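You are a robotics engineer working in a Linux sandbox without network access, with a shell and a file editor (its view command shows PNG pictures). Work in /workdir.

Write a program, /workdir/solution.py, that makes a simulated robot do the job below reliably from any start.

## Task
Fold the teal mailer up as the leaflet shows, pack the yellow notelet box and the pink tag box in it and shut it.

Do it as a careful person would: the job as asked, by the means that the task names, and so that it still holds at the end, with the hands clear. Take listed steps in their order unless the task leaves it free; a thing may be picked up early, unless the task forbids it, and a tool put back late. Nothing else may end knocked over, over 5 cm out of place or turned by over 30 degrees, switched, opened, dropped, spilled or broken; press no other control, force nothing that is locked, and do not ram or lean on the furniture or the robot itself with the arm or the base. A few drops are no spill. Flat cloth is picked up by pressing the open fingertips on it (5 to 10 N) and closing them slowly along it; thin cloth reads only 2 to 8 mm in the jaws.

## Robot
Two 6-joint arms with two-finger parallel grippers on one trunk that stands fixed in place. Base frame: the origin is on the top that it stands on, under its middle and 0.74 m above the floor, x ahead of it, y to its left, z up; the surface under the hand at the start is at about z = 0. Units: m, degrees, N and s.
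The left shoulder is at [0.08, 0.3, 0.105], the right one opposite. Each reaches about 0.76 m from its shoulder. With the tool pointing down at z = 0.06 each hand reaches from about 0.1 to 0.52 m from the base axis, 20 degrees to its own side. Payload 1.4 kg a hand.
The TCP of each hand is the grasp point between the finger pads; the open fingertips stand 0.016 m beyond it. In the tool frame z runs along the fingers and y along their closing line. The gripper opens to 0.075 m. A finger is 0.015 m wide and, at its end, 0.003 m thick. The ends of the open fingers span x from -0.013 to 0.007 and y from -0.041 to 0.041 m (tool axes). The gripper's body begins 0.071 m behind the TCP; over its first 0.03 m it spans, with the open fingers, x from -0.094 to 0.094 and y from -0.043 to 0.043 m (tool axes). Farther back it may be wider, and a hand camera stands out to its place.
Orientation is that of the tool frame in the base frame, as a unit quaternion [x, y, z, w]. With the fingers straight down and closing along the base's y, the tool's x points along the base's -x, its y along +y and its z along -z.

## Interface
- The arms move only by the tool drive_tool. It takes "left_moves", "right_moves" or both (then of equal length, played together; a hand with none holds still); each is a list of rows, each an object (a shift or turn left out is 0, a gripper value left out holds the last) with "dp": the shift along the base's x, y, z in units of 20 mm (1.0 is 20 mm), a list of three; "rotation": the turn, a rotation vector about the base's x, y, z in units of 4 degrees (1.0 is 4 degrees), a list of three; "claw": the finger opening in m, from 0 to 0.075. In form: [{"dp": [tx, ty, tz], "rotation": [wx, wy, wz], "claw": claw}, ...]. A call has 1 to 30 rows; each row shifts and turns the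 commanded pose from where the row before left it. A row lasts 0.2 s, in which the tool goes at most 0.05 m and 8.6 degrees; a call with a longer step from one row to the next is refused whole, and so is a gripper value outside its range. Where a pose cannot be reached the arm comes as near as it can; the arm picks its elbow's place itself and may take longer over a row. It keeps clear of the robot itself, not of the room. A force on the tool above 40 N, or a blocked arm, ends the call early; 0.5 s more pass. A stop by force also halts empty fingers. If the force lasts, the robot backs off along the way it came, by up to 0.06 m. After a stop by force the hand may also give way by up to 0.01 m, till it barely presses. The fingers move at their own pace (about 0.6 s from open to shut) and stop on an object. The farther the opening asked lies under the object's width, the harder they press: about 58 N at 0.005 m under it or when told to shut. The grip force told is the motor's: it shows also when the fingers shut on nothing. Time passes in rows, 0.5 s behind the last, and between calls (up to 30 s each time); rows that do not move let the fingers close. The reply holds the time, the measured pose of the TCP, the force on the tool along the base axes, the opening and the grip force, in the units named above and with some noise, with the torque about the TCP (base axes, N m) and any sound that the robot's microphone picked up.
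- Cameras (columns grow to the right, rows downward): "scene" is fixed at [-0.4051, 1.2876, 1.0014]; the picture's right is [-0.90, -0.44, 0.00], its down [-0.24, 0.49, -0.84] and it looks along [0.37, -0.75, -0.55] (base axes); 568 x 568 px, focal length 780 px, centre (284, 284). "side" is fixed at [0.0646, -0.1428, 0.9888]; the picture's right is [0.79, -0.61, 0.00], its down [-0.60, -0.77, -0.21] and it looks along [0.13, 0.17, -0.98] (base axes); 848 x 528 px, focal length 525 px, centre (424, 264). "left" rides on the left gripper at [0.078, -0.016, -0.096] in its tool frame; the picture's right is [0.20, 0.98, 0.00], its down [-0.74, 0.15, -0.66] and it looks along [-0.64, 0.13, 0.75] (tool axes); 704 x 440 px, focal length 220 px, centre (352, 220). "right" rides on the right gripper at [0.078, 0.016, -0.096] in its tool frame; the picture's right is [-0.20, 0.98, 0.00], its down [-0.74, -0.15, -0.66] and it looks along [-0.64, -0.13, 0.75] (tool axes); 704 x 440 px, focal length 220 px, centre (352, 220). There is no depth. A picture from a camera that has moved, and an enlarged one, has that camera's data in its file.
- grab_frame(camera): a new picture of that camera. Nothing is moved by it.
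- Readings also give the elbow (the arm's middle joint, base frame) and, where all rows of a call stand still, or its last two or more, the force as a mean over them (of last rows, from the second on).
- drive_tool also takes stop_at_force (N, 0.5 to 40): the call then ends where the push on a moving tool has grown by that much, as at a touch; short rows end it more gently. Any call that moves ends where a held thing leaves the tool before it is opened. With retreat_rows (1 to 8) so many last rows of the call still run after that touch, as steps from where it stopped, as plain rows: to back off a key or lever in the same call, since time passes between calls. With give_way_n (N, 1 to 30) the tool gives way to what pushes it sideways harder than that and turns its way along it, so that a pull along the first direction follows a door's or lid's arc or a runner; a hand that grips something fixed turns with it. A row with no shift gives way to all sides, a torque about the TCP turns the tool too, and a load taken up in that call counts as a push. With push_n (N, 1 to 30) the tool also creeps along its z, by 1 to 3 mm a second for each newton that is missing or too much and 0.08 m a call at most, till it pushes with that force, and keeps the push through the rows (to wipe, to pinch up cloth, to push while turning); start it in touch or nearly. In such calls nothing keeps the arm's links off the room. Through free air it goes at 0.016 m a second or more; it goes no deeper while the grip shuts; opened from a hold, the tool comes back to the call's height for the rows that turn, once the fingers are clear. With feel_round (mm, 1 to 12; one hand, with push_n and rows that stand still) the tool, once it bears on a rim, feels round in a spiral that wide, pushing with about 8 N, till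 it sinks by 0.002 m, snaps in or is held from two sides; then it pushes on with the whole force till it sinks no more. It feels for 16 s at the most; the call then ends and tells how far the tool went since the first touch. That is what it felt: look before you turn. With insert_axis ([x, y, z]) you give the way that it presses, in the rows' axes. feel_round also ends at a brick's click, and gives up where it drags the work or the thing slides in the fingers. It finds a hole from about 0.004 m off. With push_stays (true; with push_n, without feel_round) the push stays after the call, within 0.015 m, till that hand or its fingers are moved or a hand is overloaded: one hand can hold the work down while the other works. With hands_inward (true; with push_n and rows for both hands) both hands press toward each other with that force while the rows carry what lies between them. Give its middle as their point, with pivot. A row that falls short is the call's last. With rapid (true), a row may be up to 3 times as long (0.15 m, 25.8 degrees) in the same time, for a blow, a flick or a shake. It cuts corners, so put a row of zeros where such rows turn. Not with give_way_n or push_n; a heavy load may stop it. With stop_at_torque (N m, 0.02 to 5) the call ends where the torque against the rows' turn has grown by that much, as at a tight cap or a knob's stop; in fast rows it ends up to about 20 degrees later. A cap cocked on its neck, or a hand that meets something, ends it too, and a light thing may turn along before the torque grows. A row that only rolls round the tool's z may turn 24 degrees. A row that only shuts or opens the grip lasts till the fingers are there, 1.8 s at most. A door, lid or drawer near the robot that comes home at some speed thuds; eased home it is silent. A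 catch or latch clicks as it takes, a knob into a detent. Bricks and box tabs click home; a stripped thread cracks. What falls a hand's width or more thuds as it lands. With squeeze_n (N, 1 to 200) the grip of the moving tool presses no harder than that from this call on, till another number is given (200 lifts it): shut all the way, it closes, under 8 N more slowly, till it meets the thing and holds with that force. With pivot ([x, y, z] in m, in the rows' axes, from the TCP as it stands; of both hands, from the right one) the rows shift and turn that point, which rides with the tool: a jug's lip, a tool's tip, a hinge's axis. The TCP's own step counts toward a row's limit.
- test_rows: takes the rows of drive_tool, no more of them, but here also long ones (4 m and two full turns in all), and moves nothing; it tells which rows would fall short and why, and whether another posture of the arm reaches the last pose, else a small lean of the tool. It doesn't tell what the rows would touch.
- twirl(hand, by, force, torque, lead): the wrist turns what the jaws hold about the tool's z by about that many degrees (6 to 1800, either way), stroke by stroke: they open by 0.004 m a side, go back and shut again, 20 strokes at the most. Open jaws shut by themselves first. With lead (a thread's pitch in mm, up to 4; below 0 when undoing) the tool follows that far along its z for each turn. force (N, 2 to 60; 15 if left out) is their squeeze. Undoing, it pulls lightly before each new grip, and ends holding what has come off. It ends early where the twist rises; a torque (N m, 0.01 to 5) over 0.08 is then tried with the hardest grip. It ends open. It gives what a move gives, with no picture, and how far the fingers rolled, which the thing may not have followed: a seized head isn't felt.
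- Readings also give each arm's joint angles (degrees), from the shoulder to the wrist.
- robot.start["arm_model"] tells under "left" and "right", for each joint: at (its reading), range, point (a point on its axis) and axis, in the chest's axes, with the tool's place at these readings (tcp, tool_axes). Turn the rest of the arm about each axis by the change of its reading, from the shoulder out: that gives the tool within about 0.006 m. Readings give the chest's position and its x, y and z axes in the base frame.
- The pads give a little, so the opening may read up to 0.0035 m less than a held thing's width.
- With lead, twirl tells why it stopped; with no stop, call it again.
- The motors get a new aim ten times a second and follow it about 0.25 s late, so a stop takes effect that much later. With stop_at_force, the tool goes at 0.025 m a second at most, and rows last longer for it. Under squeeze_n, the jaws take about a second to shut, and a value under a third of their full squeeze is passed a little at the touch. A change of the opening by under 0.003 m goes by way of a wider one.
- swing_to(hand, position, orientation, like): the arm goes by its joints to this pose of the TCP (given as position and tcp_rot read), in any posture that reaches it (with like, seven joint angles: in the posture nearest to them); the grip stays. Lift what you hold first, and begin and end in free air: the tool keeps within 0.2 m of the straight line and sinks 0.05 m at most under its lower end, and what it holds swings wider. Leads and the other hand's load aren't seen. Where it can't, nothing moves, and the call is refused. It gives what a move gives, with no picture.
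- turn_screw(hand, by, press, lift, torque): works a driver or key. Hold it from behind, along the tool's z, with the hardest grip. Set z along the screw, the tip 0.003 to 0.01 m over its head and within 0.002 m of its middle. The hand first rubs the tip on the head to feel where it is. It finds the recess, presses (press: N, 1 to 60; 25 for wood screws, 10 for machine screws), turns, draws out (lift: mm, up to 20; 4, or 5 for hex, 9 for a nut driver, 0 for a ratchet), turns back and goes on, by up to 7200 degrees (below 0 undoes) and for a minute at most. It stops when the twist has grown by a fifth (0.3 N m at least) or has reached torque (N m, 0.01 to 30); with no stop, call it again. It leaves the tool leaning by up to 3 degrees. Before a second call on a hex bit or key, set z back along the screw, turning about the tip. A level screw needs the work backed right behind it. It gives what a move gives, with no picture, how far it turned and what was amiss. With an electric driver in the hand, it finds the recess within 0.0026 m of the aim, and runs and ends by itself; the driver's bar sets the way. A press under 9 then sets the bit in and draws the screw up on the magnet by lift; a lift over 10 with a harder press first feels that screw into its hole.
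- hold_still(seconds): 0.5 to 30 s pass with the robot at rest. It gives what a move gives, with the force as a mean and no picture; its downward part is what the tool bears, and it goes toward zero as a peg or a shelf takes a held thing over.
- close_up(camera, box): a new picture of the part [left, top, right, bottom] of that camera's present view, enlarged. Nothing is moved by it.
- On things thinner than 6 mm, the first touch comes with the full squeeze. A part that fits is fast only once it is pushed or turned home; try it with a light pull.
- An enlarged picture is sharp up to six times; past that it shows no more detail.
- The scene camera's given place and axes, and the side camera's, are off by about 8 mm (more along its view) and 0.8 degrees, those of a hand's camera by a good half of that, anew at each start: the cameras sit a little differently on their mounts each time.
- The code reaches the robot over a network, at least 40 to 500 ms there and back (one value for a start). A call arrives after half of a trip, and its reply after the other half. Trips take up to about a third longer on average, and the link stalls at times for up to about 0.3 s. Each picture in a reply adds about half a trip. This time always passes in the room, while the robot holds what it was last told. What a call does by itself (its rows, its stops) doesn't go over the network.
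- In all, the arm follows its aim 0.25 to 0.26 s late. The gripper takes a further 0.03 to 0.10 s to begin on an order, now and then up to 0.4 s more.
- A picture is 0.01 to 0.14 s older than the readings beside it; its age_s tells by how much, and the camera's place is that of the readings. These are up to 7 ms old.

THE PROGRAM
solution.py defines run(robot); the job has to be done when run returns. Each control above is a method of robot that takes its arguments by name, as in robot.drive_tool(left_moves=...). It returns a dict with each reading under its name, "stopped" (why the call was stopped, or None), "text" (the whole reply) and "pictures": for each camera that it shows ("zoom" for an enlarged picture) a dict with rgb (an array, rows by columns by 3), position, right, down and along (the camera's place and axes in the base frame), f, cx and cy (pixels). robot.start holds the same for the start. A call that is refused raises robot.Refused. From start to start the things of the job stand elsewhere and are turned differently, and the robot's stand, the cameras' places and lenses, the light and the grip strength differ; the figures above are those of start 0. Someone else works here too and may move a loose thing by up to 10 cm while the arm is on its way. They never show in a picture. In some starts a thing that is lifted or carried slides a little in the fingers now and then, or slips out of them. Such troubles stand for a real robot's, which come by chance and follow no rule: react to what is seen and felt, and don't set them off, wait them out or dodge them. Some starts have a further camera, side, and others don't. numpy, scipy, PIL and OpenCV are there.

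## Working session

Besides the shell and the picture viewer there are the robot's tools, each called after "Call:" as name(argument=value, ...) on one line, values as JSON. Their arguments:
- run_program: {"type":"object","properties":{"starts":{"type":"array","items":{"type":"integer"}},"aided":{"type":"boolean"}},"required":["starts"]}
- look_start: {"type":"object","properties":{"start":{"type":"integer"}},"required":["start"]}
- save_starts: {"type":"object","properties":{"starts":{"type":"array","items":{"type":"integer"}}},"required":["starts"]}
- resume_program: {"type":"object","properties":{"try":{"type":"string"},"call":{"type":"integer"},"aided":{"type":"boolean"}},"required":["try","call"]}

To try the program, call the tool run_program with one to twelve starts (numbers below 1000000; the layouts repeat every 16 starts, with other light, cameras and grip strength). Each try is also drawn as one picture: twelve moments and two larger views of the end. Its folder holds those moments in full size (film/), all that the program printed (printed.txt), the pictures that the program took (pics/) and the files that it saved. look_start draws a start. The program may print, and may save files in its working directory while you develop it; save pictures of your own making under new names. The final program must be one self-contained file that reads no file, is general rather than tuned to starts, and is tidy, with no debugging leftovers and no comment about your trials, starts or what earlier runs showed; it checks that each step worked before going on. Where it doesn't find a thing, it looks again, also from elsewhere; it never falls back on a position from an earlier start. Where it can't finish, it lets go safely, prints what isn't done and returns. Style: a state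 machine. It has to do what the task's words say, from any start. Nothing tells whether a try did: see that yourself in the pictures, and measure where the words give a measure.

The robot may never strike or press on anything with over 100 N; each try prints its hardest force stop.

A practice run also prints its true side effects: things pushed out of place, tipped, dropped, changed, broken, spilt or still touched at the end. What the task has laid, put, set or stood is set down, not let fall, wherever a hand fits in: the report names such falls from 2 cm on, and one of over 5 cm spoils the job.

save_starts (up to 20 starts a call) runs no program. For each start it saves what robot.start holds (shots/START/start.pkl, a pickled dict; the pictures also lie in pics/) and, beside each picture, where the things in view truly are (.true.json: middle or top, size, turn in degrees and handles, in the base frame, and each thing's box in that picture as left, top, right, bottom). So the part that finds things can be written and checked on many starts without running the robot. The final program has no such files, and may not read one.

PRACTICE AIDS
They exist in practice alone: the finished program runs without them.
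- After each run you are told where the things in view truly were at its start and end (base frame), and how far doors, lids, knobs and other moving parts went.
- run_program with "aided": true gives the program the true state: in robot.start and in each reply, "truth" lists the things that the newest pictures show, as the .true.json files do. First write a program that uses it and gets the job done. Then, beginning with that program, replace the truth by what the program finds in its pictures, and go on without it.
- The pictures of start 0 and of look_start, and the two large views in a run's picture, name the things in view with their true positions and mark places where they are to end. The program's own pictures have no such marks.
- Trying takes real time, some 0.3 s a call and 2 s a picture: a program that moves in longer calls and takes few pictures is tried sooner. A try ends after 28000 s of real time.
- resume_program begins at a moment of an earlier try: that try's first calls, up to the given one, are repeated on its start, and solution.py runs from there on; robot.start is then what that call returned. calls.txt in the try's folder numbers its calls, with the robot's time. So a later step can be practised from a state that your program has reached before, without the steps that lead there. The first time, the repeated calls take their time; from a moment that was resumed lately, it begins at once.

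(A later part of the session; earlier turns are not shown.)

Call:
run_program(starts=[112,113,114,115,116,117,119,120,122,125,126,127])

```text
start 112: the program ran to its end; ended at 1241 s after 429 calls; force stops 0; side effects: none; picture: runs/084_start112/film.png
truly, at the start (base frame, m): teal mailer middle [0.135, 0.119, 0.002], turned -82.0 degrees; yellow notelet box middle [0.249, 0.361, 0.009], turned -37.0 degrees; teal mailer inside top [0.139, 0.12, 0.003], turned -82.0 degrees; pink tag box middle [0.207, -0.167, 0.009], turned -45.0 degrees; teal mailer left lid wing middle [0.291, 0.239, 0.002], turned to 0.0 degrees (shut 90.0, open 0.0); teal mailer tuck flap middle [0.382, 0.152, 0.002], turned to -0.0 degrees (shut 90.0, open 0.0); teal mailer lid middle [0.303, 0.141, 0.002], turned to -0.0 degrees (shut 90.0, open 0.0); teal mailer left back ear middle [0.204, 0.239, 0.002], turned to 0.0 degrees (shut 90.0, open 0.0); mailer leaflet middle [0.577, 0.103, 0.133], turned -78.0 degrees; teal mailer back wall middle [0.22, 0.13, 0.002], turned to -0.0 degrees (shut 90.0, open 0.0); teal mailer right lid wing middle [0.317, 0.044, 0.002], turned to 0.0 degrees (shut 90.0, open 0.0); teal mailer left wall top middle [0.115, 0.268, 0.002], turned to 0.0 degrees (shut 90.0, open 0.0); teal mailer left outer wall middle [0.119, 0.236, 0.002], turned to -0.0 degrees (shut 90.0, open 0.0); teal mailer left inner wall middle [0.111, 0.299, 0.002], turned to 0.0 degrees (shut 90.0, open 0.0); teal mailer right back ear middle [0.233, 0.021, 0.002], turned to 0.0 degrees (shut 90.0, open 0.0); teal mailer right inner wall middle [0.159, -0.061, 0.002], turned to 0.0 degrees (shut 90.0, open 0.0)
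truly, at the end (base frame, m): teal mailer middle [0.246, -0.003, 0.002], turned -84.0 degrees; yellow notelet box middle [0.245, -0.003, 0.012], turned -86.0 degrees; pink tag box middle [0.247, -0.002, 0.029], turned 95.0 degrees; teal mailer right wall top middle [0.255, -0.088, 0.06], turned to 88.3 degrees (shut 90.0, open 0.0); teal mailer left wall top middle [0.237, 0.082, 0.06], turned to 89.0 degrees (shut 90.0, open 0.0); teal mailer right outer wall middle [0.256, -0.091, 0.031], turned to 89.5 degrees (shut 90.0, open 0.0); teal mailer right front ear middle [0.224, -0.091, 0.029], turned to 89.5 degrees (shut 90.0, open 0.0); teal mailer right inner wall middle [0.255, -0.084, 0.031], turned to 90.9 degrees (shut 90.0, open 0.0); teal mailer left outer wall middle [0.237, 0.085, 0.031], turned to 89.5 degrees (shut 90.0, open 0.0); teal mailer right lid wing middle [0.256, -0.074, 0.037], turned to 103.0 degrees (shut 90.0, open 0.0); teal mailer left back ear middle [0.269, 0.085, 0.03], turned to 89.5 degrees (shut 90.0, open 0.0); teal mailer left inner wall middle [0.238, 0.078, 0.031], turned to 90.3 degrees (shut 90.0, open 0.0); teal mailer left front ear middle [0.206, 0.079, 0.029], turned to 89.5 degrees (shut 90.0, open 0.0); teal mailer left lid wing middle [0.241, 0.069, 0.037], turned to 103.1 degrees (shut 90.0, open 0.0); teal mailer lid middle [0.248, -0.003, 0.057], turned to 93.0 degrees (shut 90.0, open 0.0); teal mailer front wall middle [0.191, -0.009, 0.03], turned to 91.3 degrees (shut 90.0, open 0.0)
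truly, parts that move: teal mailer left lid wing turns from 90 (shut) to 0 (open) degrees: 0 at the start, 0 to 172 on the way, 103.1 at the end; teal mailer tuck flap turns from 90 (shut) to 0 (open) degrees: -0 at the start, -0 to 115.9 on the way, 86.4 at the end; teal mailer lid turns from 90 (shut) to 0 (open) degrees: -0 at the start, -1.7 to 98 on the way, 93 at the end; teal mailer left back ear turns from 90 (shut) to 0 (open) degrees: 0 at the start, 0 to 172 on the way, 89.5 at the end; teal mailer back wall turns from 90 (shut) to 0 (open) degrees: -0 at the start, -0.1 to 89.3 on the way, 89.3 at the end; teal mailer right lid wing turns from 90 (shut) to 0 (open) degrees: 0 at the start, 0 to 172 on the way, 103 at the end; teal mailer left wall top turns from 90 (shut) to 0 (open) degrees: 0 at the start, 0 to 91.3 on the way, 89 at the end; teal mailer left outer wall turns from 90 (shut) to 0 (open) degrees: -0 at the start, -0.1 to 90.5 on the way, 89.5 at the end
The mailer is folded, packed and shut.

start 113: the program ran to its end; ended at 1267 s after 447 calls; force stops 0; side effects: none; picture: runs/084_start113/film.png
truly, at the start (base frame, m): teal mailer middle [0.165, 0.098, 0.002], turned -58.0 degrees; yellow notelet box middle [0.267, 0.351, 0.009], turned 154.0 degrees; teal mailer inside top [0.168, 0.1, 0.003], turned -58.0 degrees; pink tag box middle [0.207, -0.182, 0.009], turned -28.0 degrees; teal mailer tuck flap middle [0.376, 0.231, 0.002], turned to -0.0 degrees (shut 90.0, open 0.0); teal mailer lid middle [0.308, 0.188, 0.002], turned to -0.0 degrees (shut 90.0, open 0.0); teal mailer left lid wing middle [0.257, 0.272, 0.002], turned to 0.0 degrees (shut 90.0, open 0.0); teal mailer right lid wing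 middle [0.361, 0.105, 0.002], turned to 0.0 degrees (shut 90.0, open 0.0); teal mailer back wall middle [0.237, 0.144, 0.002], turned to -0.0 degrees (shut 90.0, open 0.0); teal mailer left back ear middle [0.178, 0.236, 0.002], turned to 0.0 degrees (shut 90.0, open 0.0); mailer leaflet middle [0.549, 0.079, 0.133], turned -92.0 degrees; teal mailer right back ear middle [0.294, 0.05, 0.002], turned to 0.0 degrees (shut 90.0, open 0.0); teal mailer right inner wall middle [0.261, -0.056, 0.002], turned to 0.0 degrees (shut 90.0, open 0.0); teal mailer right wall top middle [0.244, -0.029, 0.002], turned to 0.0 degrees (shut 90.0, open 0.0); teal mailer left outer wall middle [0.102, 0.198, 0.002], turned to -0.0 degrees (shut 90.0, open 0.0); teal mailer left wall top middle [0.085, 0.225, 0.002], turned to 0.0 degrees (shut 90.0, open 0.0)
truly, at the end (base frame, m): teal mailer middle [0.279, -0.008, 0.002], turned -82.0 degrees; yellow notelet box middle [0.278, -0.008, 0.012], turned 97.0 degrees; pink tag box middle [0.276, -0.007, 0.029], turned 97.0 degrees; teal mailer right wall top middle [0.291, -0.093, 0.06], turned to 87.6 degrees (shut 90.0, open 0.0); teal mailer left wall top middle [0.268, 0.076, 0.06], turned to 88.2 degrees (shut 90.0, open 0.0); teal mailer right front ear middle [0.26, -0.097, 0.029], turned to 89.5 degrees (shut 90.0, open 0.0); teal mailer right outer wall middle [0.291, -0.096, 0.031], turned to 89.5 degrees (shut 90.0, open 0.0); teal mailer left outer wall middle [0.268, 0.079, 0.031], turned to 89.5 degrees (shut 90.0, open 0.0); teal mailer right inner wall middle [0.29, -0.089, 0.031], turned to 91.7 degrees (shut 90.0, open 0.0); teal mailer left back ear middle [0.3, 0.08, 0.03], turned to 89.5 degrees (shut 90.0,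 open 0.0); teal mailer left inner wall middle [0.269, 0.072, 0.031], turned to 91.1 degrees (shut 90.0, open 0.0); teal mailer right lid wing middle [0.291, -0.08, 0.037], turned to 103.1 degrees (shut 90.0, open 0.0); teal mailer left front ear middle [0.238, 0.072, 0.029], turned to 89.5 degrees (shut 90.0, open 0.0); teal mailer right back ear middle [0.322, -0.088, 0.03], turned to 89.5 degrees (shut 90.0, open 0.0); teal mailer left lid wing middle [0.272, 0.064, 0.037], turned to 103.2 degrees (shut 90.0, open 0.0); teal mailer lid middle [0.282, -0.008, 0.058], turned to 92.5 degrees (shut 90.0, open 0.0)
truly, parts that move: teal mailer tuck flap turns from 90 (shut) to 0 (open) degrees: -0 at the start, -0 to 115.9 on the way, 86.9 at the end; teal mailer lid turns from 90 (shut) to 0 (open) degrees: -0 at the start, -2.8 to 98.4 on the way, 92.5 at the end; teal mailer left lid wing turns from 90 (shut) to 0 (open) degrees: 0 at the start, 0 to 172 on the way, 103.2 at the end; teal mailer right lid wing turns from 90 (shut) to 0 (open) degrees: 0 at the start, 0 to 172 on the way, 103.1 at the end; teal mailer back wall turns from 90 (shut) to 0 (open) degrees: -0 at the start, -0 to 89.2 on the way, 89.2 at the end; teal mailer left back ear turns from 90 (shut) to 0 (open) degrees: 0 at the start, 0 to 172 on the way, 89.5 at the end; teal mailer right back ear turns from 90 (shut) to 0 (open) degrees: 0 at the start, 0 to 172 on the way, 89.5 at the end; teal mailer right inner wall turns from 90 (shut) to 0 (open) degrees: 0 at the start, 0 to 109.7 on the way, 91.7 at the end
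the left hand missed the yellow notelet box
The mailer is folded, packed and shut.

start 114: the program ran to its end; ended at 1273 s after 467 calls; force stops 0; side effects: none; picture: runs/084_start114/film.png
truly, at the start (base frame, m): teal mailer middle [0.175, 0.094, 0.002], turned -117.0 degrees; yellow notelet box middle [0.149, 0.425, 0.009], turned -166.0 degrees; teal mailer inside top [0.179, 0.092, 0.003], turned -117.0 degrees; pink tag box middle [0.243, -0.218, 0.009], turned -69.0 degrees; teal mailer right lid wing middle [0.282, -0.071, 0.002], turned to 0.0 degrees (shut 90.0, open 0.0); teal mailer tuck flap middle [0.397, -0.019, 0.002], turned to -0.0 degrees (shut 90.0, open 0.0); teal mailer lid middle [0.326, 0.017, 0.002], turned to -0.0 degrees (shut 90.0, open 0.0); teal mailer right back ear middle [0.2, -0.042, 0.002], turned to 0.0 degrees (shut 90.0, open 0.0); wood letter h middle [0.113, 0.46, -0.19], turned -90.0 degrees; teal mailer back wall middle [0.251, 0.055, 0.002], turned to -0.0 degrees (shut 90.0, open 0.0); teal mailer right inner wall middle [0.092, -0.067, 0.002], turned to 0.0 degrees (shut 90.0, open 0.0); wood letter i middle [0.113, 0.39, -0.19], turned -90.0 degrees; teal mailer right wall top middle [0.107, -0.039, 0.002], turned to 0.0 degrees (shut 90.0, open 0.0); teal mailer right outer wall middle [0.122, -0.01, 0.002], turned to -0.0 degrees (shut 90.0, open 0.0); teal mailer left lid wing middle [0.371, 0.104, 0.002], turned to 0.0 degrees (shut 90.0, open 0.0); second type tray middle [0.205, -0.1, -0.202], turned -90.0 degrees
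truly, at the end (base frame, m): teal mailer middle [0.262, 0.008, 0.002], turned -82.0 degrees; yellow notelet box middle [0.26, 0.01, 0.012], turned 96.0 degrees; teal mailer inside top [0.266, 0.009, 0.003], turned -82.0 degrees; pink tag box middle [0.259, 0.006, 0.029], turned 97.0 degrees; teal mailer left wall top middle [0.25, 0.093, 0.06], turned to 88.6 degrees (shut 90.0, open 0.0); teal mailer right wall top middle [0.274, -0.076, 0.06], turned to 87.6 degrees (shut 90.0, open 0.0); teal mailer left outer wall middle [0.249, 0.096, 0.031], turned to 89.5 degrees (shut 90.0, open 0.0); teal mailer left back ear middle [0.282, 0.097, 0.03], turned to 89.5 degrees (shut 90.0, open 0.0); teal mailer right front ear middle [0.243, -0.08, 0.029], turned to 89.5 degrees (shut 90.0, open 0.0); teal mailer right outer wall middle [0.275, -0.079, 0.031], turned to 89.5 degrees (shut 90.0, open 0.0); teal mailer left inner wall middle [0.25, 0.089, 0.031], turned to 90.7 degrees (shut 90.0, open 0.0); teal mailer left front ear middle [0.219, 0.088, 0.029], turned to 89.5 degrees (shut 90.0, open 0.0); teal mailer left lid wing middle [0.254, 0.08, 0.037], turned to 103.2 degrees (shut 90.0, open 0.0); teal mailer right inner wall middle [0.274, -0.072, 0.031], turned to 91.6 degrees (shut 90.0, open 0.0); teal mailer right lid wing middle [0.274, -0.063, 0.037], turned to 103.2 degrees (shut 90.0, open 0.0); teal mailer right back ear middle [0.306, -0.072, 0.03], turned to 89.5 degrees (shut 90.0, open 0.0)
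truly, parts that move: teal mailer right lid wing turns from 90 (shut) to 0 (open) degrees: 0 at the start, 0 to 172 on the way, 103.2 at the end; teal mailer tuck flap turns from 90 (shut) to 0 (open) degrees: -0 at the start, -0 to 115.9 on the way, 86.8 at the end; teal mailer lid turns from 90 (shut) to 0 (open) degrees: -0 at the start, -1.5 to 98.4 on the way, 92.7 at the end; teal mailer right back ear turns from 90 (shut) to 0 (open) degrees: 0 at the start, 0 to 172 on the way, 89.5 at the end; teal mailer back wall turns from 90 (shut) to 0 (open) degrees: -0 at the start, -0 to 89.2 on the way, 89.2 at the end; teal mailer right inner wall turns from 90 (shut) to 0 (open) degrees: 0 at the start, 0 to 108.7 on the way, 91.6 at the end; teal mailer right wall top turns from 90 (shut) to 0 (open) degrees: 0 at the start, 0 to 99 on the way, 87.6 at the end; teal mailer right outer wall turns from 90 (shut) to 0 (open) degrees: -0 at the start, -0 to 90.5 on the way, 89.5 at the end
The mailer is folded, packed and shut.

start 115: the program ran to its end; ended at 1198 s after 427 calls; force stops 0; side effects: none; picture: runs/084_start115/film.png
truly, at the start (base frame, m): teal mailer middle [0.145, -0.08, 0.002], turned -109.0 degrees; yellow notelet box middle [0.193, 0.229, 0.009], turned 116.0 degrees; teal mailer inside top [0.149, -0.081, 0.003], turned -109.0 degrees; pink tag box middle [0.248, -0.449, 0.009], turned 63.0 degrees; teal mailer left inner wall middle [0.205, 0.092, 0.002], turned to 0.0 degrees (shut 90.0, open 0.0); teal mailer left wall top middle [0.194, 0.062, 0.002], turned to 0.0 degrees (shut 90.0, open 0.0); teal mailer left back ear middle [0.261, -0.004, 0.002], turned to 0.0 degrees (shut 90.0, open 0.0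); teal mailer left outer wall middle [0.184, 0.031, 0.002], turned to -0.0 degrees (shut 90.0, open 0.0); teal mailer left lid wing middle [0.338, -0.043, 0.002], turned to 0.0 degrees (shut 90.0, open 0.0); mailer leaflet middle [0.546, -0.058, 0.133], turned -79.0 degrees; teal mailer left front ear middle [0.102, 0.052, 0.002], turned to -0.0 degrees (shut 90.0, open 0.0); teal mailer right inner wall middle [0.085, -0.251, 0.002], turned to 0.0 degrees (shut 90.0, open 0.0); teal mailer right lid wing middle [0.274, -0.229, 0.002], turned to 0.0 degrees (shut 90.0, open 0.0); teal mailer right back ear middle [0.189, -0.211, 0.002], turned to 0.0 degrees (shut 90.0, open 0.0); teal mailer right wall top middle [0.096, -0.221, 0.002], turned to 0.0 degrees (shut 90.0, open 0.0); teal mailer back wall middle [0.226, -0.108, 0.002], turned to -0.0 degrees (shut 90.0, open 0.0)
truly, at the end (base frame, m): teal mailer middle [0.291, 0.01, 0.002], turned -83.0 degrees; yellow notelet box middle [0.288, 0.007, 0.012], turned 94.0 degrees; pink tag box middle [0.288, 0.008, 0.029], turned -85.0 degrees; teal mailer left wall top middle [0.28, 0.095, 0.06], turned to 84.6 degrees (shut 90.0, open 0.0); teal mailer left outer wall middle [0.28, 0.098, 0.031], turned to 89.5 degrees (shut 90.0, open 0.0); teal mailer left back ear middle [0.312, 0.098, 0.03], turned to 89.5 degrees (shut 90.0, open 0.0); teal mailer left inner wall middle [0.281, 0.091, 0.032], turned to 94.6 degrees (shut 90.0, open 0.0); teal mailer left front ear middle [0.25, 0.091, 0.029], turned to 89.5 degrees (shut 90.0, open 0.0); teal mailer left lid wing middle [0.284, 0.082, 0.037], turned to 103.0 degrees (shut 90.0, open 0.0); teal mailer right wall top middle [0.302, -0.075, 0.06], turned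 to 82.0 degrees (shut 90.0, open 0.0); teal mailer right front ear middle [0.271, -0.078, 0.029], turned to 89.5 degrees (shut 90.0, open 0.0); teal mailer right outer wall middle [0.302, -0.078, 0.031], turned to 89.6 degrees (shut 90.0, open 0.0); teal mailer right inner wall middle [0.301, -0.071, 0.032], turned to 97.2 degrees (shut 90.0, open 0.0); teal mailer right lid wing middle [0.302, -0.061, 0.037], turned to 102.8 degrees (shut 90.0, open 0.0); teal mailer right back ear middle [0.333, -0.07, 0.03], turned to 89.5 degrees (shut 90.0, open 0.0); teal mailer lid middle [0.293, 0.01, 0.058], turned to 92.5 degrees (shut 90.0, open 0.0)
truly, parts that move: teal mailer left inner wall turns from 90 (shut) to 0 (open) degrees: 0 at the start, -0.1 to 113.3 on the way, 94.6 at the end; teal mailer left wall top turns from 90 (shut) to 0 (open) degrees: 0 at the start, -0.1 to 89.7 on the way, 84.6 at the end; teal mailer left back ear turns from 90 (shut) to 0 (open) degrees: 0 at the start, 0 to 172 on the way, 89.5 at the end; teal mailer left outer wall turns from 90 (shut) to 0 (open) degrees: -0 at the start, -0 to 90.4 on the way, 89.5 at the end; teal mailer left lid wing turns from 90 (shut) to 0 (open) degrees: 0 at the start, 0 to 172 on the way, 103 at the end; teal mailer left front ear turns from 90 (shut) to 0 (open) degrees: -0 at the start, -28.5 to 164 on the way, 89.5 at the end; teal mailer right inner wall turns from 90 (shut) to 0 (open) degrees: 0 at the start, 0 to 109.9 on the way, 97.2 at the end; teal mailer right lid wing turns from 90 (shut) to 0 (open) degrees: 0 at the start, 0 to 172 on the way, 102.8 at the end
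The mailer is folded, packed and shut.

start 116: the program ran to its end; ended at 1250 s after 343 calls; force stops 0; side effects: none; picture: runs/084_start116/film.png
truly, at the start (base frame, m): teal mailer middle [0.16, -0.071, 0.002], turned 89.0 degrees; yellow notelet box middle [0.015, -0.45, 0.009], turned 138.0 degrees; teal mailer inside top [0.156, -0.071, 0.003], turned 89.0 degrees; pink tag box middle [0.126, 0.421, 0.009], turned -177.0 degrees; teal mailer left front ear middle [0.242, -0.183, 0.002], turned to -0.0 degrees (shut 90.0, open 0.0); teal mailer left inner wall middle [0.156, -0.253, 0.002], turned to 0.0 degrees (shut 90.0, open 0.0); teal mailer left wall top middle [0.157, -0.221, 0.002], turned to 0.0 degrees (shut 90.0, open 0.0); teal mailer left outer wall middle [0.157, -0.189, 0.002], turned to -0.0 degrees (shut 90.0, open 0.0); teal mailer front wall middle [0.245, -0.073, 0.002], turned to 0.0 degrees (shut 90.0, open 0.0); teal mailer left back ear middle [0.073, -0.179, 0.002], turned to 0.0 degrees (shut 90.0, open 0.0); teal mailer right front ear middle [0.246, 0.037, 0.002], turned to -0.0 degrees (shut 90.0, open 0.0); teal mailer right inner wall middle [0.164, 0.11, 0.002], turned to 0.0 degrees (shut 90.0, open 0.0); teal mailer back wall middle [0.074, -0.07, 0.002], turned to -0.0 degrees (shut 90.0, open 0.0); teal mailer right wall top middle [0.163, 0.078, 0.002], turned to 0.0 degrees (shut 90.0, open 0.0); teal mailer right outer wall middle [0.162, 0.046, 0.002], turned to -0.0 degrees (shut 90.0, open 0.0); teal mailer left lid wing middle [-0.013, -0.166, 0.002], turned to 0.0 degrees (shut 90.0, open 0.0)
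truly, at the end (base frame, m): teal mailer middle [0.09, 0.021, 0.002], turned -81.0 degrees; yellow notelet box middle [0.015, -0.45, 0.009], turned 138.0 degrees; teal mailer inside top [0.094, 0.022, 0.003], turned -81.0 degrees; pink tag box middle [0.126, 0.421, 0.009], turned -177.0 degrees; teal mailer left lid wing middle [0.243, 0.145, 0.002], turned to 0.1 degrees (shut 90.0, open 0.0); teal mailer left back ear middle [0.156, 0.143, 0.002], turned to 0.2 degrees (shut 90.0, open 0.0); teal mailer right inner wall middle [0.119, -0.158, 0.002], turned to 0.0 degrees (shut 90.0, open 0.0); teal mailer left inner wall middle [0.061, 0.201, 0.002], turned to -0.0 degrees (shut 90.0, open 0.0); teal mailer right wall top middle [0.114, -0.127, 0.002], turned to -0.0 degrees (shut 90.0, open 0.0); teal mailer left wall top middle [0.066, 0.169, 0.002], turned to -0.0 degrees (shut 90.0, open 0.0); teal mailer right back ear middle [0.19, -0.074, 0.002], turned to 0.3 degrees (shut 90.0, open 0.0); teal mailer left outer wall middle [0.072, 0.137, 0.002], turned to 0.0 degrees (shut 90.0, open 0.0); teal mailer right outer wall middle [0.109, -0.095, 0.002], turned to 0.2 degrees (shut 90.0, open 0.0); teal mailer right lid wing middle [0.274, -0.049, 0.002], turned to 0.0 degrees (shut 90.0, open 0.0); teal mailer lid middle [0.257, 0.048, 0.002], turned to -0.0 degrees (shut 90.0, open 0.0); teal mailer tuck flap middle [0.337, 0.061, 0.002], turned to 0.0 degrees (shut 90.0, open 0.0)
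truly, parts that move: teal mailer left front ear turns from 90 (shut) to 0 (open) degrees: -0 at the start, -0 to 0.1 on the way, 0.1 at the end; teal mailer left inner wall turns from 90 (shut) to 0 (open) degrees: 0 at the start, 0 to 0 on the way, -0 at the end; teal mailer left wall top turns from 90 (shut) to 0 (open) degrees: 0 at the start, 0 to 0 on the way, -0 at the end; teal mailer left outer wall turns from 90 (shut) to 0 (open) degrees: -0 at the start, -0 to 0.1 on the way, 0 at the end; teal mailer front wall turns from 90 (shut) to 0 (open) degrees: 0 at the start, 0 to 0.1 on the way, -0 at the end; teal mailer left back ear turns from 90 (shut) to 0 (open) degrees: 0 at the start, 0 to 0.2 on the way, 0.2 at the end; teal mailer right front ear turns from 90 (shut) to 0 (open) degrees: -0 at the start, -0.1 to 0.1 on the way, -0 at the end; teal mailer right inner wall turns from 90 (shut) to 0 (open) degrees: 0 at the start, 0 to 0.1 on the way, 0 at the end
Not done: the front wall is not folded; the back wall is not folded; the left front ear is not folded; the left back ear is not folded; the left outer wall is not folded; the right front ear is not folded; the right back ear is not folded; the right outer wall is not folded; the yellow notelet box is not packed; the pink tag box is not packed; the lid is not shut.

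start 117: the program ran to its end; ended at 1705 s after 493 calls; force stops 1, the hardest at 40 N; side effects: none; picture: runs/084_start117/film.png
truly, at the start (base frame, m): teal mailer middle [0.251, 0.12, 0.002], turned 88.0 degrees; yellow notelet box middle [0.057, -0.12, 0.009], turned -180.0 degrees; teal mailer inside top [0.247, 0.121, 0.003], turned 88.0 degrees; pink tag box middle [0.144, 0.426, 0.009], turned -110.0 degrees; teal mailer left inner wall middle [0.244, -0.061, 0.002], turned to 0.0 degrees (shut 90.0, open 0.0); teal mailer left wall top middle [0.245, -0.029, 0.002], turned to 0.0 degrees (shut 90.0, open 0.0); teal mailer left front ear middle [0.331, 0.007, 0.002], turned to -0.0 degrees (shut 90.0, open 0.0); teal mailer right inner wall middle [0.259, 0.302, 0.002], turned to 0.0 degrees (shut 90.0, open 0.0); teal mailer right lid wing middle [0.085, 0.225, 0.002], turned to 0.0 degrees (shut 90.0, open 0.0); teal mailer left outer wall middle [0.247, 0.003, 0.002], turned to -0.0 degrees (shut 90.0, open 0.0); teal mailer right back ear middle [0.172, 0.234, 0.002], turned to 0.0 degrees (shut 90.0, open 0.0); teal mailer right wall top middle [0.257, 0.27, 0.002], turned to 0.0 degrees (shut 90.0, open 0.0); teal mailer right outer wall middle [0.256, 0.238, 0.002], turned to -0.0 degrees (shut 90.0, open 0.0); teal mailer left back ear middle [0.163, 0.014, 0.002], turned to 0.0 degrees (shut 90.0, open 0.0); teal mailer front wall middle [0.336, 0.117, 0.002], turned to 0.0 degrees (shut 90.0, open 0.0); teal mailer right front ear middle [0.34, 0.227, 0.002], turned to -0.0 degrees (shut 90.0, open 0.0)
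truly, at the end (base frame, m): teal mailer middle [0.237, 0.04, 0.037], turned -106.0 degrees; yellow notelet box middle [0.272, -0.371, 0.009], turned 46.0 degrees; teal mailer inside top [0.241, 0.038, 0.035], turned -106.0 degrees; pink tag box middle [0.144, 0.426, 0.009], turned -110.0 degrees; teal mailer left inner wall middle [0.287, 0.214, 0.037], turned to 0.1 degrees (shut 90.0, open 0.0); teal mailer left wall top middle [0.278, 0.184, 0.037], turned to -0.1 degrees (shut 90.0, open 0.0); teal mailer left front ear middle [0.252, 0.127, 0.083], turned to 81.5 degrees (shut 90.0, open 0.0); teal mailer left outer wall middle [0.269, 0.153, 0.037], turned to 0.4 degrees (shut 90.0, open 0.0); teal mailer right inner wall middle [0.188, -0.135, 0.037], turned to 0.0 degrees (shut 90.0, open 0.0); teal mailer right wall top middle [0.197, -0.105, 0.037], turned to 0.9 degrees (shut 90.0, open 0.0); teal mailer left back ear middle [0.329, 0.099, 0.027], turned to 97.3 degrees (shut 90.0, open 0.0); teal mailer front wall middle [0.208, 0.048, 0.096], turned to 82.6 degrees (shut 90.0, open 0.0); teal mailer right outer wall middle [0.205, -0.074, 0.037], turned to 0.0 degrees (shut 90.0, open 0.0); teal mailer right front ear middle [0.206, -0.038, 0.083], turned to 94.2 degrees (shut 90.0, open 0.0); teal mailer right lid wing middle [0.363, -0.098, 0.002], turned to 0.2 degrees (shut 90.0, open 0.0); teal mailer right back ear middle [0.285, -0.059, 0.027], turned to 97.4 degrees (shut 90.0, open 0.0)
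truly, parts that move: teal mailer left inner wall turns from 90 (shut) to 0 (open) degrees: 0 at the start, 0 to 0.1 on the way, 0.1 at the end; teal mailer left wall top turns from 90 (shut) to 0 (open) degrees: 0 at the start, -0.1 to 0 on the way, -0.1 at the end; teal mailer left front ear turns from 90 (shut) to 0 (open) degrees: -0 at the start, -29.3 to 167.4 on the way, 81.5 at the end; teal mailer right inner wall turns from 90 (shut) to 0 (open) degrees: 0 at the start, 0 to 0 on the way, 0 at the end; teal mailer right lid wing turns from 90 (shut) to 0 (open) degrees: 0 at the start, 0 to 0.2 on the way, 0.2 at the end; teal mailer left outer wall turns from 90 (shut) to 0 (open) degrees: -0 at the start, -0 to 2.1 on the way, 0.4 at the end; teal mailer right back ear turns from 90 (shut) to 0 (open) degrees: 0 at the start, 0 to 172 on the way, 97.4 at the end; teal mailer right wall top turns from 90 (shut) to 0 (open) degrees: 0 at the start, 0 to 1.1 on the way, 0.9 at the end
front_ear: stopped in row 28 (right hand): the force on the tool passed its limit at 40 N (the readings are from after the stop); the commanded pose is now the measured one
assess: the mailer cannot be made out
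search: the mailer cannot be made out
search: the mailer cannot be made out
search: the mailer cannot be made out
Not done: the back wall is not folded; the left outer wall is not folded; the right outer wall is not folded; the yellow notelet box is not packed; the pink tag box is not packed; the lid is not shut.

start 119: the program ran to its end; ended at 1294 s after 469 calls; force stops 1, the hardest at 40 N; side effects: none; picture: runs/084_start119/film.png
truly, at the start (base frame, m): teal mailer middle [0.21, -0.158, 0.002], turned 51.0 degrees; yellow notelet box middle [0.205, -0.48, 0.009], turned -110.0 degrees; teal mailer inside top [0.207, -0.156, 0.003], turned 51.0 degrees; pink tag box middle [0.006, 0.134, 0.009], turned -24.0 degrees; teal mailer front wall middle [0.276, -0.212, 0.002], turned to 0.0 degrees (shut 90.0, open 0.0); teal mailer right front ear middle [0.344, -0.126, 0.002], turned to -0.0 degrees (shut 90.0, open 0.0); teal mailer left front ear middle [0.206, -0.296, 0.002], turned to -0.0 degrees (shut 90.0, open 0.0); teal mailer right outer wall middle [0.283, -0.067, 0.002], turned to -0.0 degrees (shut 90.0, open 0.0); teal mailer left outer wall middle [0.136, -0.25, 0.002], turned to -0.0 degrees (shut 90.0, open 0.0); teal mailer right wall top middle [0.304, -0.042, 0.002], turned to 0.0 degrees (shut 90.0, open 0.0); teal mailer left wall top middle [0.116, -0.275, 0.002], turned to 0.0 degrees (shut 90.0, open 0.0); teal mailer right inner wall middle [0.324, -0.017, 0.002], turned to 0.0 degrees (shut 90.0, open 0.0); teal mailer left inner wall middle [0.096, -0.3, 0.002], turned to 0.0 degrees (shut 90.0, open 0.0); teal mailer back wall middle [0.143, -0.104, 0.002], turned to -0.0 degrees (shut 90.0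, open 0.0); teal mailer right back ear middle [0.213, -0.02, 0.002], turned to 0.0 degrees (shut 90.0, open 0.0); teal mailer left back ear middle [0.075, -0.191, 0.002], turned to 0.0 degrees (shut 90.0, open 0.0)
truly, at the end (base frame, m): teal mailer middle [0.261, 0.007, 0.002], turned -84.0 degrees; yellow notelet box middle [0.259, 0.005, 0.012], turned 97.0 degrees; teal mailer inside top [0.265, 0.007, 0.003], turned -84.0 degrees; pink tag box middle [0.259, -0.001, 0.029], turned -85.0 degrees; teal mailer left wall top middle [0.251, 0.092, 0.06], turned to 89.7 degrees (shut 90.0, open 0.0); teal mailer right wall top middle [0.271, -0.078, 0.06], turned to 88.9 degrees (shut 90.0, open 0.0); teal mailer left outer wall middle [0.251, 0.095, 0.031], turned to 89.5 degrees (shut 90.0, open 0.0); teal mailer left back ear middle [0.283, 0.095, 0.03], turned to 89.5 degrees (shut 90.0, open 0.0); teal mailer left inner wall middle [0.252, 0.088, 0.031], turned to 89.6 degrees (shut 90.0, open 0.0); teal mailer left front ear middle [0.221, 0.088, 0.029], turned to 89.5 degrees (shut 90.0, open 0.0); teal mailer left lid wing middle [0.255, 0.079, 0.037], turned to 103.2 degrees (shut 90.0, open 0.0); teal mailer right outer wall middle [0.271, -0.081, 0.031], turned to 89.5 degrees (shut 90.0, open 0.0); teal mailer right inner wall middle [0.27, -0.074, 0.031], turned to 90.4 degrees (shut 90.0, open 0.0); teal mailer right back ear middle [0.302, -0.074, 0.03], turned to 89.5 degrees (shut 90.0, open 0.0); teal mailer right lid wing middle [0.271, -0.065, 0.037], turned to 103.1 degrees (shut 90.0, open 0.0); teal mailer lid middle [0.263, 0.007, 0.058], turned to 92.7 degrees (shut 90.0, open 0.0)
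truly, parts that move: teal mailer front wall turns from 90 (shut) to 0 (open) degrees: 0 at the start, 0 to 146.1 on the way, 91.3 at the end; teal mailer right front ear turns from 90 (shut) to 0 (open) degrees: -0 at the start, -27.3 to 162.9 on the way, 89.5 at the end; teal mailer left front ear turns from 90 (shut) to 0 (open) degrees: -0 at the start, -27.3 to 162.7 on the way, 89.5 at the end; teal mailer right outer wall turns from 90 (shut) to 0 (open) degrees: -0 at the start, -0.1 to 90.5 on the way, 89.5 at the end; teal mailer left outer wall turns from 90 (shut) to 0 (open) degrees: -0 at the start, -0 to 90.4 on the way, 89.5 at the end; teal mailer right wall top turns from 90 (shut) to 0 (open) degrees: 0 at the start, -0.2 to 98.5 on the way, 88.9 at the end; teal mailer left wall top turns from 90 (shut) to 0 (open) degrees: 0 at the start, 0 to 91.7 on the way, 89.7 at the end; teal mailer right inner wall turns from 90 (shut) to 0 (open) degrees: 0 at the start, 0 to 108.8 on the way, 90.4 at the end
The mailer is folded, packed and shut.

start 120: the program ran to its end; ended at 1331 s after 471 calls; force stops 0; side effects: none; picture: runs/084_start120/film.png
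truly, at the start (base frame, m): teal mailer middle [0.186, -0.114, 0.002], turned 111.0 degrees; yellow notelet box middle [0.171, -0.493, 0.009], turned -5.0 degrees; teal mailer inside top [0.183, -0.115, 0.003], turned 111.0 degrees; pink tag box middle [0.22, 0.227, 0.009], turned 62.0 degrees; teal mailer left front ear middle [0.304, -0.186, 0.002], turned to -0.0 degrees (shut 90.0, open 0.0); teal mailer left inner wall middle [0.252, -0.283, 0.002], turned to 0.0 degrees (shut 90.0, open 0.0); teal mailer left wall top middle [0.24, -0.254, 0.002], turned to 0.0 degrees (shut 90.0, open 0.0); teal mailer left outer wall middle [0.229, -0.223, 0.002], turned to -0.0 degrees (shut 90.0, open 0.0); teal mailer front wall middle [0.266, -0.083, 0.002], turned to 0.0 degrees (shut 90.0, open 0.0); teal mailer left back ear middle [0.147, -0.246, 0.002], turned to 0.0 degrees (shut 90.0, open 0.0); teal mailer right front ear middle [0.225, 0.019, 0.002], turned to -0.0 degrees (shut 90.0, open 0.0); teal mailer back wall middle [0.106, -0.145, 0.002], turned to -0.0 degrees (shut 90.0, open 0.0); teal mailer left lid wing middle [0.063, -0.267, 0.002], turned to 0.0 degrees (shut 90.0, open 0.0); teal mailer right inner wall middle [0.121, 0.056, 0.002], turned to 0.0 degrees (shut 90.0, open 0.0); teal mailer right wall top middle [0.132, 0.026, 0.002], turned to 0.0 degrees (shut 90.0, open 0.0); teal mailer right outer wall middle [0.144, -0.004, 0.002], turned to -0.0 degrees (shut 90.0, open 0.0)
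truly, at the end (base frame, m): teal mailer middle [0.266, 0.01, 0.002], turned -83.0 degrees; yellow notelet box middle [0.265, 0.007, 0.012], turned 95.0 degrees; teal mailer left wall top middle [0.255, 0.095, 0.06], turned to 87.7 degrees (shut 90.0, open 0.0); teal mailer left outer wall middle [0.254, 0.098, 0.031], turned to 89.5 degrees (shut 90.0, open 0.0); teal mailer left back ear middle [0.287, 0.098, 0.03], turned to 89.5 degrees (shut 90.0, open 0.0); teal mailer right wall top middle [0.276, -0.075, 0.06], turned to 84.7 degrees (shut 90.0, open 0.0); teal mailer left inner wall middle [0.255, 0.091, 0.031], turned to 91.6 degrees (shut 90.0, open 0.0); teal mailer left lid wing middle [0.258, 0.082, 0.037], turned to 103.2 degrees (shut 90.0, open 0.0); teal mailer left front ear middle [0.224, 0.091, 0.029], turned to 89.5 degrees (shut 90.0, open 0.0); teal mailer right outer wall middle [0.277, -0.078, 0.031], turned to 89.5 degrees (shut 90.0, open 0.0); teal mailer right front ear middle [0.246, -0.078, 0.029], turned to 89.5 degrees (shut 90.0, open 0.0); teal mailer right inner wall middle [0.276, -0.071, 0.032], turned to 94.6 degrees (shut 90.0, open 0.0); teal mailer right back ear middle [0.308, -0.07, 0.03], turned to 89.5 degrees (shut 90.0, open 0.0); teal mailer right lid wing middle [0.277, -0.061, 0.037], turned to 103.2 degrees (shut 90.0, open 0.0); teal mailer lid middle [0.268, 0.01, 0.058], turned to 92.5 degrees (shut 90.0, open 0.0); teal mailer back wall middle [0.322, 0.017, 0.031], turned to 89.2 degrees (shut 90.0, open 0.0)
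truly, parts that move: teal mailer left front ear turns from 90 (shut) to 0 (open) degrees: -0 at the start, -28.7 to 160.5 on the way, 89.5 at the end; teal mailer left inner wall turns from 90 (shut) to 0 (open) degrees: 0 at the start, 0 to 110.3 on the way, 91.6 at the end; teal mailer left wall top turns from 90 (shut) to 0 (open) degrees: 0 at the start, -0.1 to 90.6 on the way, 87.7 at the end; teal mailer left outer wall turns from 90 (shut) to 0 (open) degrees: -0 at the start, -0 to 90.4 on the way, 89.5 at the end; teal mailer front wall turns from 90 (shut) to 0 (open) degrees: 0 at the start, 0 to 147.1 on the way, 91.3 at the end; teal mailer left back ear turns from 90 (shut) to 0 (open) degrees: 0 at the start, 0 to 172 on the way, 89.5 at the end; teal mailer right front ear turns from 90 (shut) to 0 (open) degrees: -0 at the start, -28.7 to 163.9 on the way, 89.5 at the end; teal mailer back wall turns from 90 (shut) to 0 (open) degrees: -0 at the start, -0 to 89.2 on the way, 89.2 at the end
The mailer is folded, packed and shut.

start 122: the program ran to its end; ended at 2648 s after 936 calls; force stops 1, the hardest at 40 N; side effects: none; picture: runs/084_start122/film.png
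truly, at the start (base frame, m): teal mailer middle [0.437, -0.261, 0.002], turned 4.0 degrees; yellow notelet box middle [0.225, -0.18, 0.009], turned -131.0 degrees; teal mailer inside top [0.437, -0.257, 0.003], turned 4.0 degrees; pink tag box middle [0.779, -0.107, 0.009], turned -55.0 degrees; teal mailer front wall middle [0.442, -0.346, 0.002], turned to 0.0 degrees (shut 90.0, open 0.0); teal mailer left outer wall middle [0.32, -0.268, 0.002], turned to -0.0 degrees (shut 90.0, open 0.0); teal mailer left front ear middle [0.332, -0.352, 0.002], turned to -0.0 degrees (shut 90.0, open 0.0); mailer leaflet middle [0.503, 0.178, 0.133], turned 8.0 degrees; teal mailer left wall top middle [0.287, -0.27, 0.002], turned to 0.0 degrees (shut 90.0, open 0.0); teal mailer back wall middle [0.431, -0.175, 0.002], turned to -0.0 degrees (shut 90.0, open 0.0); teal mailer left back ear middle [0.322, -0.183, 0.002], turned to 0.0 degrees (shut 90.0, open 0.0); teal mailer left inner wall middle [0.256, -0.272, 0.002], turned to 0.0 degrees (shut 90.0, open 0.0); teal mailer right front ear middle [0.552, -0.338, 0.002], turned to -0.0 degrees (shut 90.0, open 0.0); teal mailer right outer wall middle [0.554, -0.253, 0.002], turned to -0.0 degrees (shut 90.0, open 0.0); teal mailer right back ear middle [0.541, -0.17, 0.002], turned to 0.0 degrees (shut 90.0, open 0.0); teal mailer right wall top middle [0.586, -0.251, 0.002], turned to 0.0 degrees (shut 90.0, open 0.0)
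truly, at the end (base frame, m): teal mailer middle [0.254, -0.013, 0.002], turned -89.0 degrees; yellow notelet box middle [0.255, -0.015, 0.012], turned -90.0 degrees; teal mailer inside top [0.258, -0.013, 0.003], turned -89.0 degrees; pink tag box middle [0.699, -0.127, 0.009], turned -56.0 degrees; teal mailer right lid wing middle [0.324, -0.111, 0.115], turned to 0.2 degrees (shut 90.0, open 0.0); teal mailer left lid wing middle [0.321, 0.086, 0.115], turned to -0.9 degrees (shut 90.0, open 0.0); teal mailer right wall top middle [0.256, -0.099, 0.06], turned to 87.8 degrees (shut 90.0, open 0.0); teal mailer right outer wall middle [0.256, -0.102, 0.031], turned to 89.5 degrees (shut 90.0, open 0.0); teal mailer right back ear middle [0.29, -0.098, 0.032], turned to 89.4 degrees (shut 90.0, open 0.0); teal mailer right inner wall middle [0.256, -0.095, 0.031], turned to 91.5 degrees (shut 90.0, open 0.0); teal mailer right front ear middle [0.222, -0.099, 0.031], turned to 89.5 degrees (shut 90.0, open 0.0); teal mailer left wall top middle [0.253, 0.072, 0.06], turned to 89.0 degrees (shut 90.0, open 0.0); teal mailer left outer wall middle [0.253, 0.075, 0.031], turned to 89.5 degrees (shut 90.0, open 0.0); teal mailer left back ear middle [0.288, 0.072, 0.032], turned to 89.4 degrees (shut 90.0, open 0.0); teal mailer left inner wall middle [0.253, 0.068, 0.031], turned to 90.3 degrees (shut 90.0, open 0.0); mailer leaflet middle [0.531, 0.322, 0.133], turned -9.0 degrees
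truly, parts that move: teal mailer front wall turns from 90 (shut) to 0 (open) degrees: 0 at the start, 0 to 147.2 on the way, 85.9 at the end; teal mailer left outer wall turns from 90 (shut) to 0 (open) degrees: -0 at the start, -6.4 to 90.5 on the way, 89.5 at the end; teal mailer left front ear turns from 90 (shut) to 0 (open) degrees: -0 at the start, -28.9 to 169.6 on the way, 89.5 at the end; teal mailer left wall top turns from 90 (shut) to 0 (open) degrees: 0 at the start, -2.4 to 91.2 on the way, 89 at the end; teal mailer back wall turns from 90 (shut) to 0 (open) degrees: -0 at the start, -0 to 87.3 on the way, 84.1 at the end; teal mailer left back ear turns from 90 (shut) to 0 (open) degrees: 0 at the start, 0 to 172 on the way, 89.4 at the end; teal mailer left inner wall turns from 90 (shut) to 0 (open) degrees: 0 at the start, -2 to 111.8 on the way, 90.3 at the end; teal mailer right front ear turns from 90 (shut) to 0 (open) degrees: -0 at the start, -28.9 to 164.4 on the way, 89.5 at the end
left hand out of reach, approached as far as the arm can: row 27 (row 27: the arm would meet the other arm; short by 0.01 m and 1.0 degrees)
front_ear: stopped in row 27 (right hand): the force on the tool passed its limit at 40 N (the readings are from after the stop); the commanded pose is now the measured one
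fill: the pink tag box is out of reach
fill: the pink tag box is out of reach
fill: the pink tag box is out of reach
Not done: the pink tag box is not packed; the lid is not shut.

start 125: the program ran to its end; ended at 1623 s after 584 calls; force stops 0; side effects: none; picture: runs/084_start125/film.png
truly, at the start (base frame, m): teal mailer middle [0.186, 0.159, 0.002], turned 88.0 degrees; yellow notelet box middle [0.274, -0.077, 0.009], turned 145.0 degrees; teal mailer inside top [0.182, 0.159, 0.003], turned 88.0 degrees; pink tag box middle [0.003, 0.496, 0.009], turned 97.0 degrees; teal mailer right front ear middle [0.273, 0.267, 0.002], turned to -0.0 degrees (shut 90.0, open 0.0); teal mailer front wall middle [0.271, 0.157, 0.002], turned to 0.0 degrees (shut 90.0, open 0.0); teal mailer right wall top middle [0.19, 0.309, 0.002], turned to 0.0 degrees (shut 90.0, open 0.0); teal mailer right outer wall middle [0.189, 0.277, 0.002], turned to -0.0 degrees (shut 90.0, open 0.0); teal mailer right inner wall middle [0.191, 0.341, 0.002], turned to 0.0 degrees (shut 90.0, open 0.0); teal mailer left front ear middle [0.267, 0.047, 0.002], turned to -0.0 degrees (shut 90.0, open 0.0); teal mailer right back ear middle [0.105, 0.271, 0.002], turned to 0.0 degrees (shut 90.0, open 0.0); teal mailer back wall middle [0.101, 0.162, 0.002], turned to -0.0 degrees (shut 90.0, open 0.0); teal mailer left outer wall middle [0.183, 0.042, 0.002], turned to -0.0 degrees (shut 90.0, open 0.0); teal mailer left inner wall middle [0.181, -0.022, 0.002], turned to 0.0 degrees (shut 90.0, open 0.0); teal mailer left wall top middle [0.182, 0.009, 0.002], turned to 0.0 degrees (shut 90.0, open 0.0); teal mailer right lid wing middle [0.019, 0.262, 0.002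], turned to 0.0 degrees (shut 90.0, open 0.0)
truly, at the end (base frame, m): teal mailer middle [0.271, 0.003, 0.002], turned -81.0 degrees; yellow notelet box middle [0.268, 0.001, 0.012], turned -83.0 degrees; teal mailer inside top [0.275, 0.003, 0.003], turned -81.0 degrees; pink tag box middle [0.272, 0.002, 0.029], turned -80.0 degrees; teal mailer left wall top middle [0.258, 0.087, 0.06], turned to 88.9 degrees (shut 90.0, open 0.0); teal mailer right wall top middle [0.284, -0.082, 0.06], turned to 87.6 degrees (shut 90.0, open 0.0); teal mailer left outer wall middle [0.257, 0.09, 0.031], turned to 89.5 degrees (shut 90.0, open 0.0); teal mailer left back ear middle [0.289, 0.092, 0.03], turned to 89.5 degrees (shut 90.0, open 0.0); teal mailer right front ear middle [0.253, -0.086, 0.029], turned to 89.5 degrees (shut 90.0, open 0.0); teal mailer right outer wall middle [0.284, -0.085, 0.031], turned to 89.5 degrees (shut 90.0, open 0.0); teal mailer left inner wall middle [0.258, 0.083, 0.031], turned to 90.4 degrees (shut 90.0, open 0.0); teal mailer left lid wing middle [0.262, 0.074, 0.037], turned to 103.2 degrees (shut 90.0, open 0.0); teal mailer right inner wall middle [0.283, -0.078, 0.031], turned to 91.7 degrees (shut 90.0, open 0.0); teal mailer left front ear middle [0.227, 0.082, 0.029], turned to 89.5 degrees (shut 90.0, open 0.0); teal mailer right lid wing middle [0.284, -0.068, 0.037], turned to 103.1 degrees (shut 90.0, open 0.0); teal mailer right back ear middle [0.315, -0.077, 0.03], turned to 89.5 degrees (shut 90.0, open 0.0)
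truly, parts that move: teal mailer right front ear turns from 90 (shut) to 0 (open) degrees: -0 at the start, -28.3 to 163.6 on the way, 89.5 at the end; teal mailer front wall turns from 90 (shut) to 0 (open) degrees: 0 at the start, 0 to 147.1 on the way, 91.3 at the end; teal mailer right wall top turns from 90 (shut) to 0 (open) degrees: 0 at the start, 0 to 98.5 on the way, 87.6 at the end; teal mailer right outer wall turns from 90 (shut) to 0 (open) degrees: -0 at the start, -0.6 to 90.5 on the way, 89.5 at the end; teal mailer right inner wall turns from 90 (shut) to 0 (open) degrees: 0 at the start, 0 to 109.2 on the way, 91.7 at the end; teal mailer left front ear turns from 90 (shut) to 0 (open) degrees: -0 at the start, -28.3 to 165.5 on the way, 89.5 at the end; teal mailer right back ear turns from 90 (shut) to 0 (open) degrees: 0 at the start, 0 to 172 on the way, 89.5 at the end; teal mailer back wall turns from 90 (shut) to 0 (open) degrees: -0 at the start, -0.1 to 89.2 on the way, 89.2 at the end
side_wall: the right strip did not roll over the ears
The mailer is folded, packed and shut.

start 126: the program ran to its end; ended at 1473 s after 510 calls; force stops 1, the hardest at 40 N; side effects: none; picture: runs/084_start126/film.png
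truly, at the start (base frame, m): teal mailer middle [0.238, 0.17, 0.002], turned 84.0 degrees; yellow notelet box middle [0.013, -0.121, 0.009], turned 91.0 degrees; teal mailer inside top [0.234, 0.17, 0.003], turned 84.0 degrees; pink tag box middle [0.14, 0.435, 0.009], turned 119.0 degrees; teal mailer left inner wall middle [0.218, -0.011, 0.002], turned to 0.0 degrees (shut 90.0, open 0.0); teal mailer left front ear middle [0.31, 0.051, 0.002], turned to -0.0 degrees (shut 90.0, open 0.0); teal mailer right inner wall middle [0.258, 0.35, 0.002], turned to 0.0 degrees (shut 90.0, open 0.0); teal mailer left wall top middle [0.222, 0.021, 0.002], turned to 0.0 degrees (shut 90.0, open 0.0); teal mailer right lid wing middle [0.08, 0.286, 0.002], turned to 0.0 degrees (shut 90.0, open 0.0); teal mailer right back ear middle [0.167, 0.288, 0.002], turned to 0.0 degrees (shut 90.0, open 0.0); teal mailer right wall top middle [0.255, 0.318, 0.002], turned to 0.0 degrees (shut 90.0, open 0.0); teal mailer left outer wall middle [0.225, 0.053, 0.002], turned to -0.0 degrees (shut 90.0, open 0.0); teal mailer right outer wall middle [0.251, 0.286, 0.002], turned to -0.0 degrees (shut 90.0, open 0.0)
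truly, at the end (base frame, m): teal mailer middle [0.267, 0.01, 0.002], turned -87.0 degrees; yellow notelet box middle [0.267, 0.011, 0.012], turned 93.0 degrees; teal mailer inside top [0.271, 0.01, 0.003], turned -87.0 degrees; pink tag box middle [0.268, 0.01, 0.029], turned -89.0 degrees; teal mailer left wall top middle [0.263, 0.095, 0.06], turned to 88.1 degrees (shut 90.0, open 0.0); teal mailer left outer wall middle [0.263, 0.099, 0.031], turned to 89.5 degrees (shut 90.0, open 0.0); teal mailer right wall top middle [0.272, -0.075, 0.06], turned to 86.5 degrees (shut 90.0, open 0.0); teal mailer left back ear middle [0.295, 0.097, 0.03], turned to 89.5 degrees (shut 90.0, open 0.0); teal mailer left inner wall middle [0.263, 0.091, 0.031], turned to 91.2 degrees (shut 90.0, open 0.0); teal mailer left front ear middle [0.232, 0.094, 0.029], turned to 89.5 degrees (shut 90.0, open 0.0); teal mailer left lid wing middle [0.266, 0.082, 0.037], turned to 103.2 degrees (shut 90.0, open 0.0); teal mailer right outer wall middle [0.272, -0.078, 0.031], turned to 89.5 degrees (shut 90.0, open 0.0); teal mailer right front ear middle [0.241, -0.076, 0.029], turned to 89.5 degrees (shut 90.0, open 0.0); teal mailer right inner wall middle [0.271, -0.071, 0.031], turned to 92.8 degrees (shut 90.0, open 0.0); teal mailer right back ear middle [0.304, -0.073, 0.03], turned to 89.5 degrees (shut 90.0, open 0.0); teal mailer right lid wing middle [0.273, -0.062, 0.037], turned to 103.2 degrees (shut 90.0, open 0.0)
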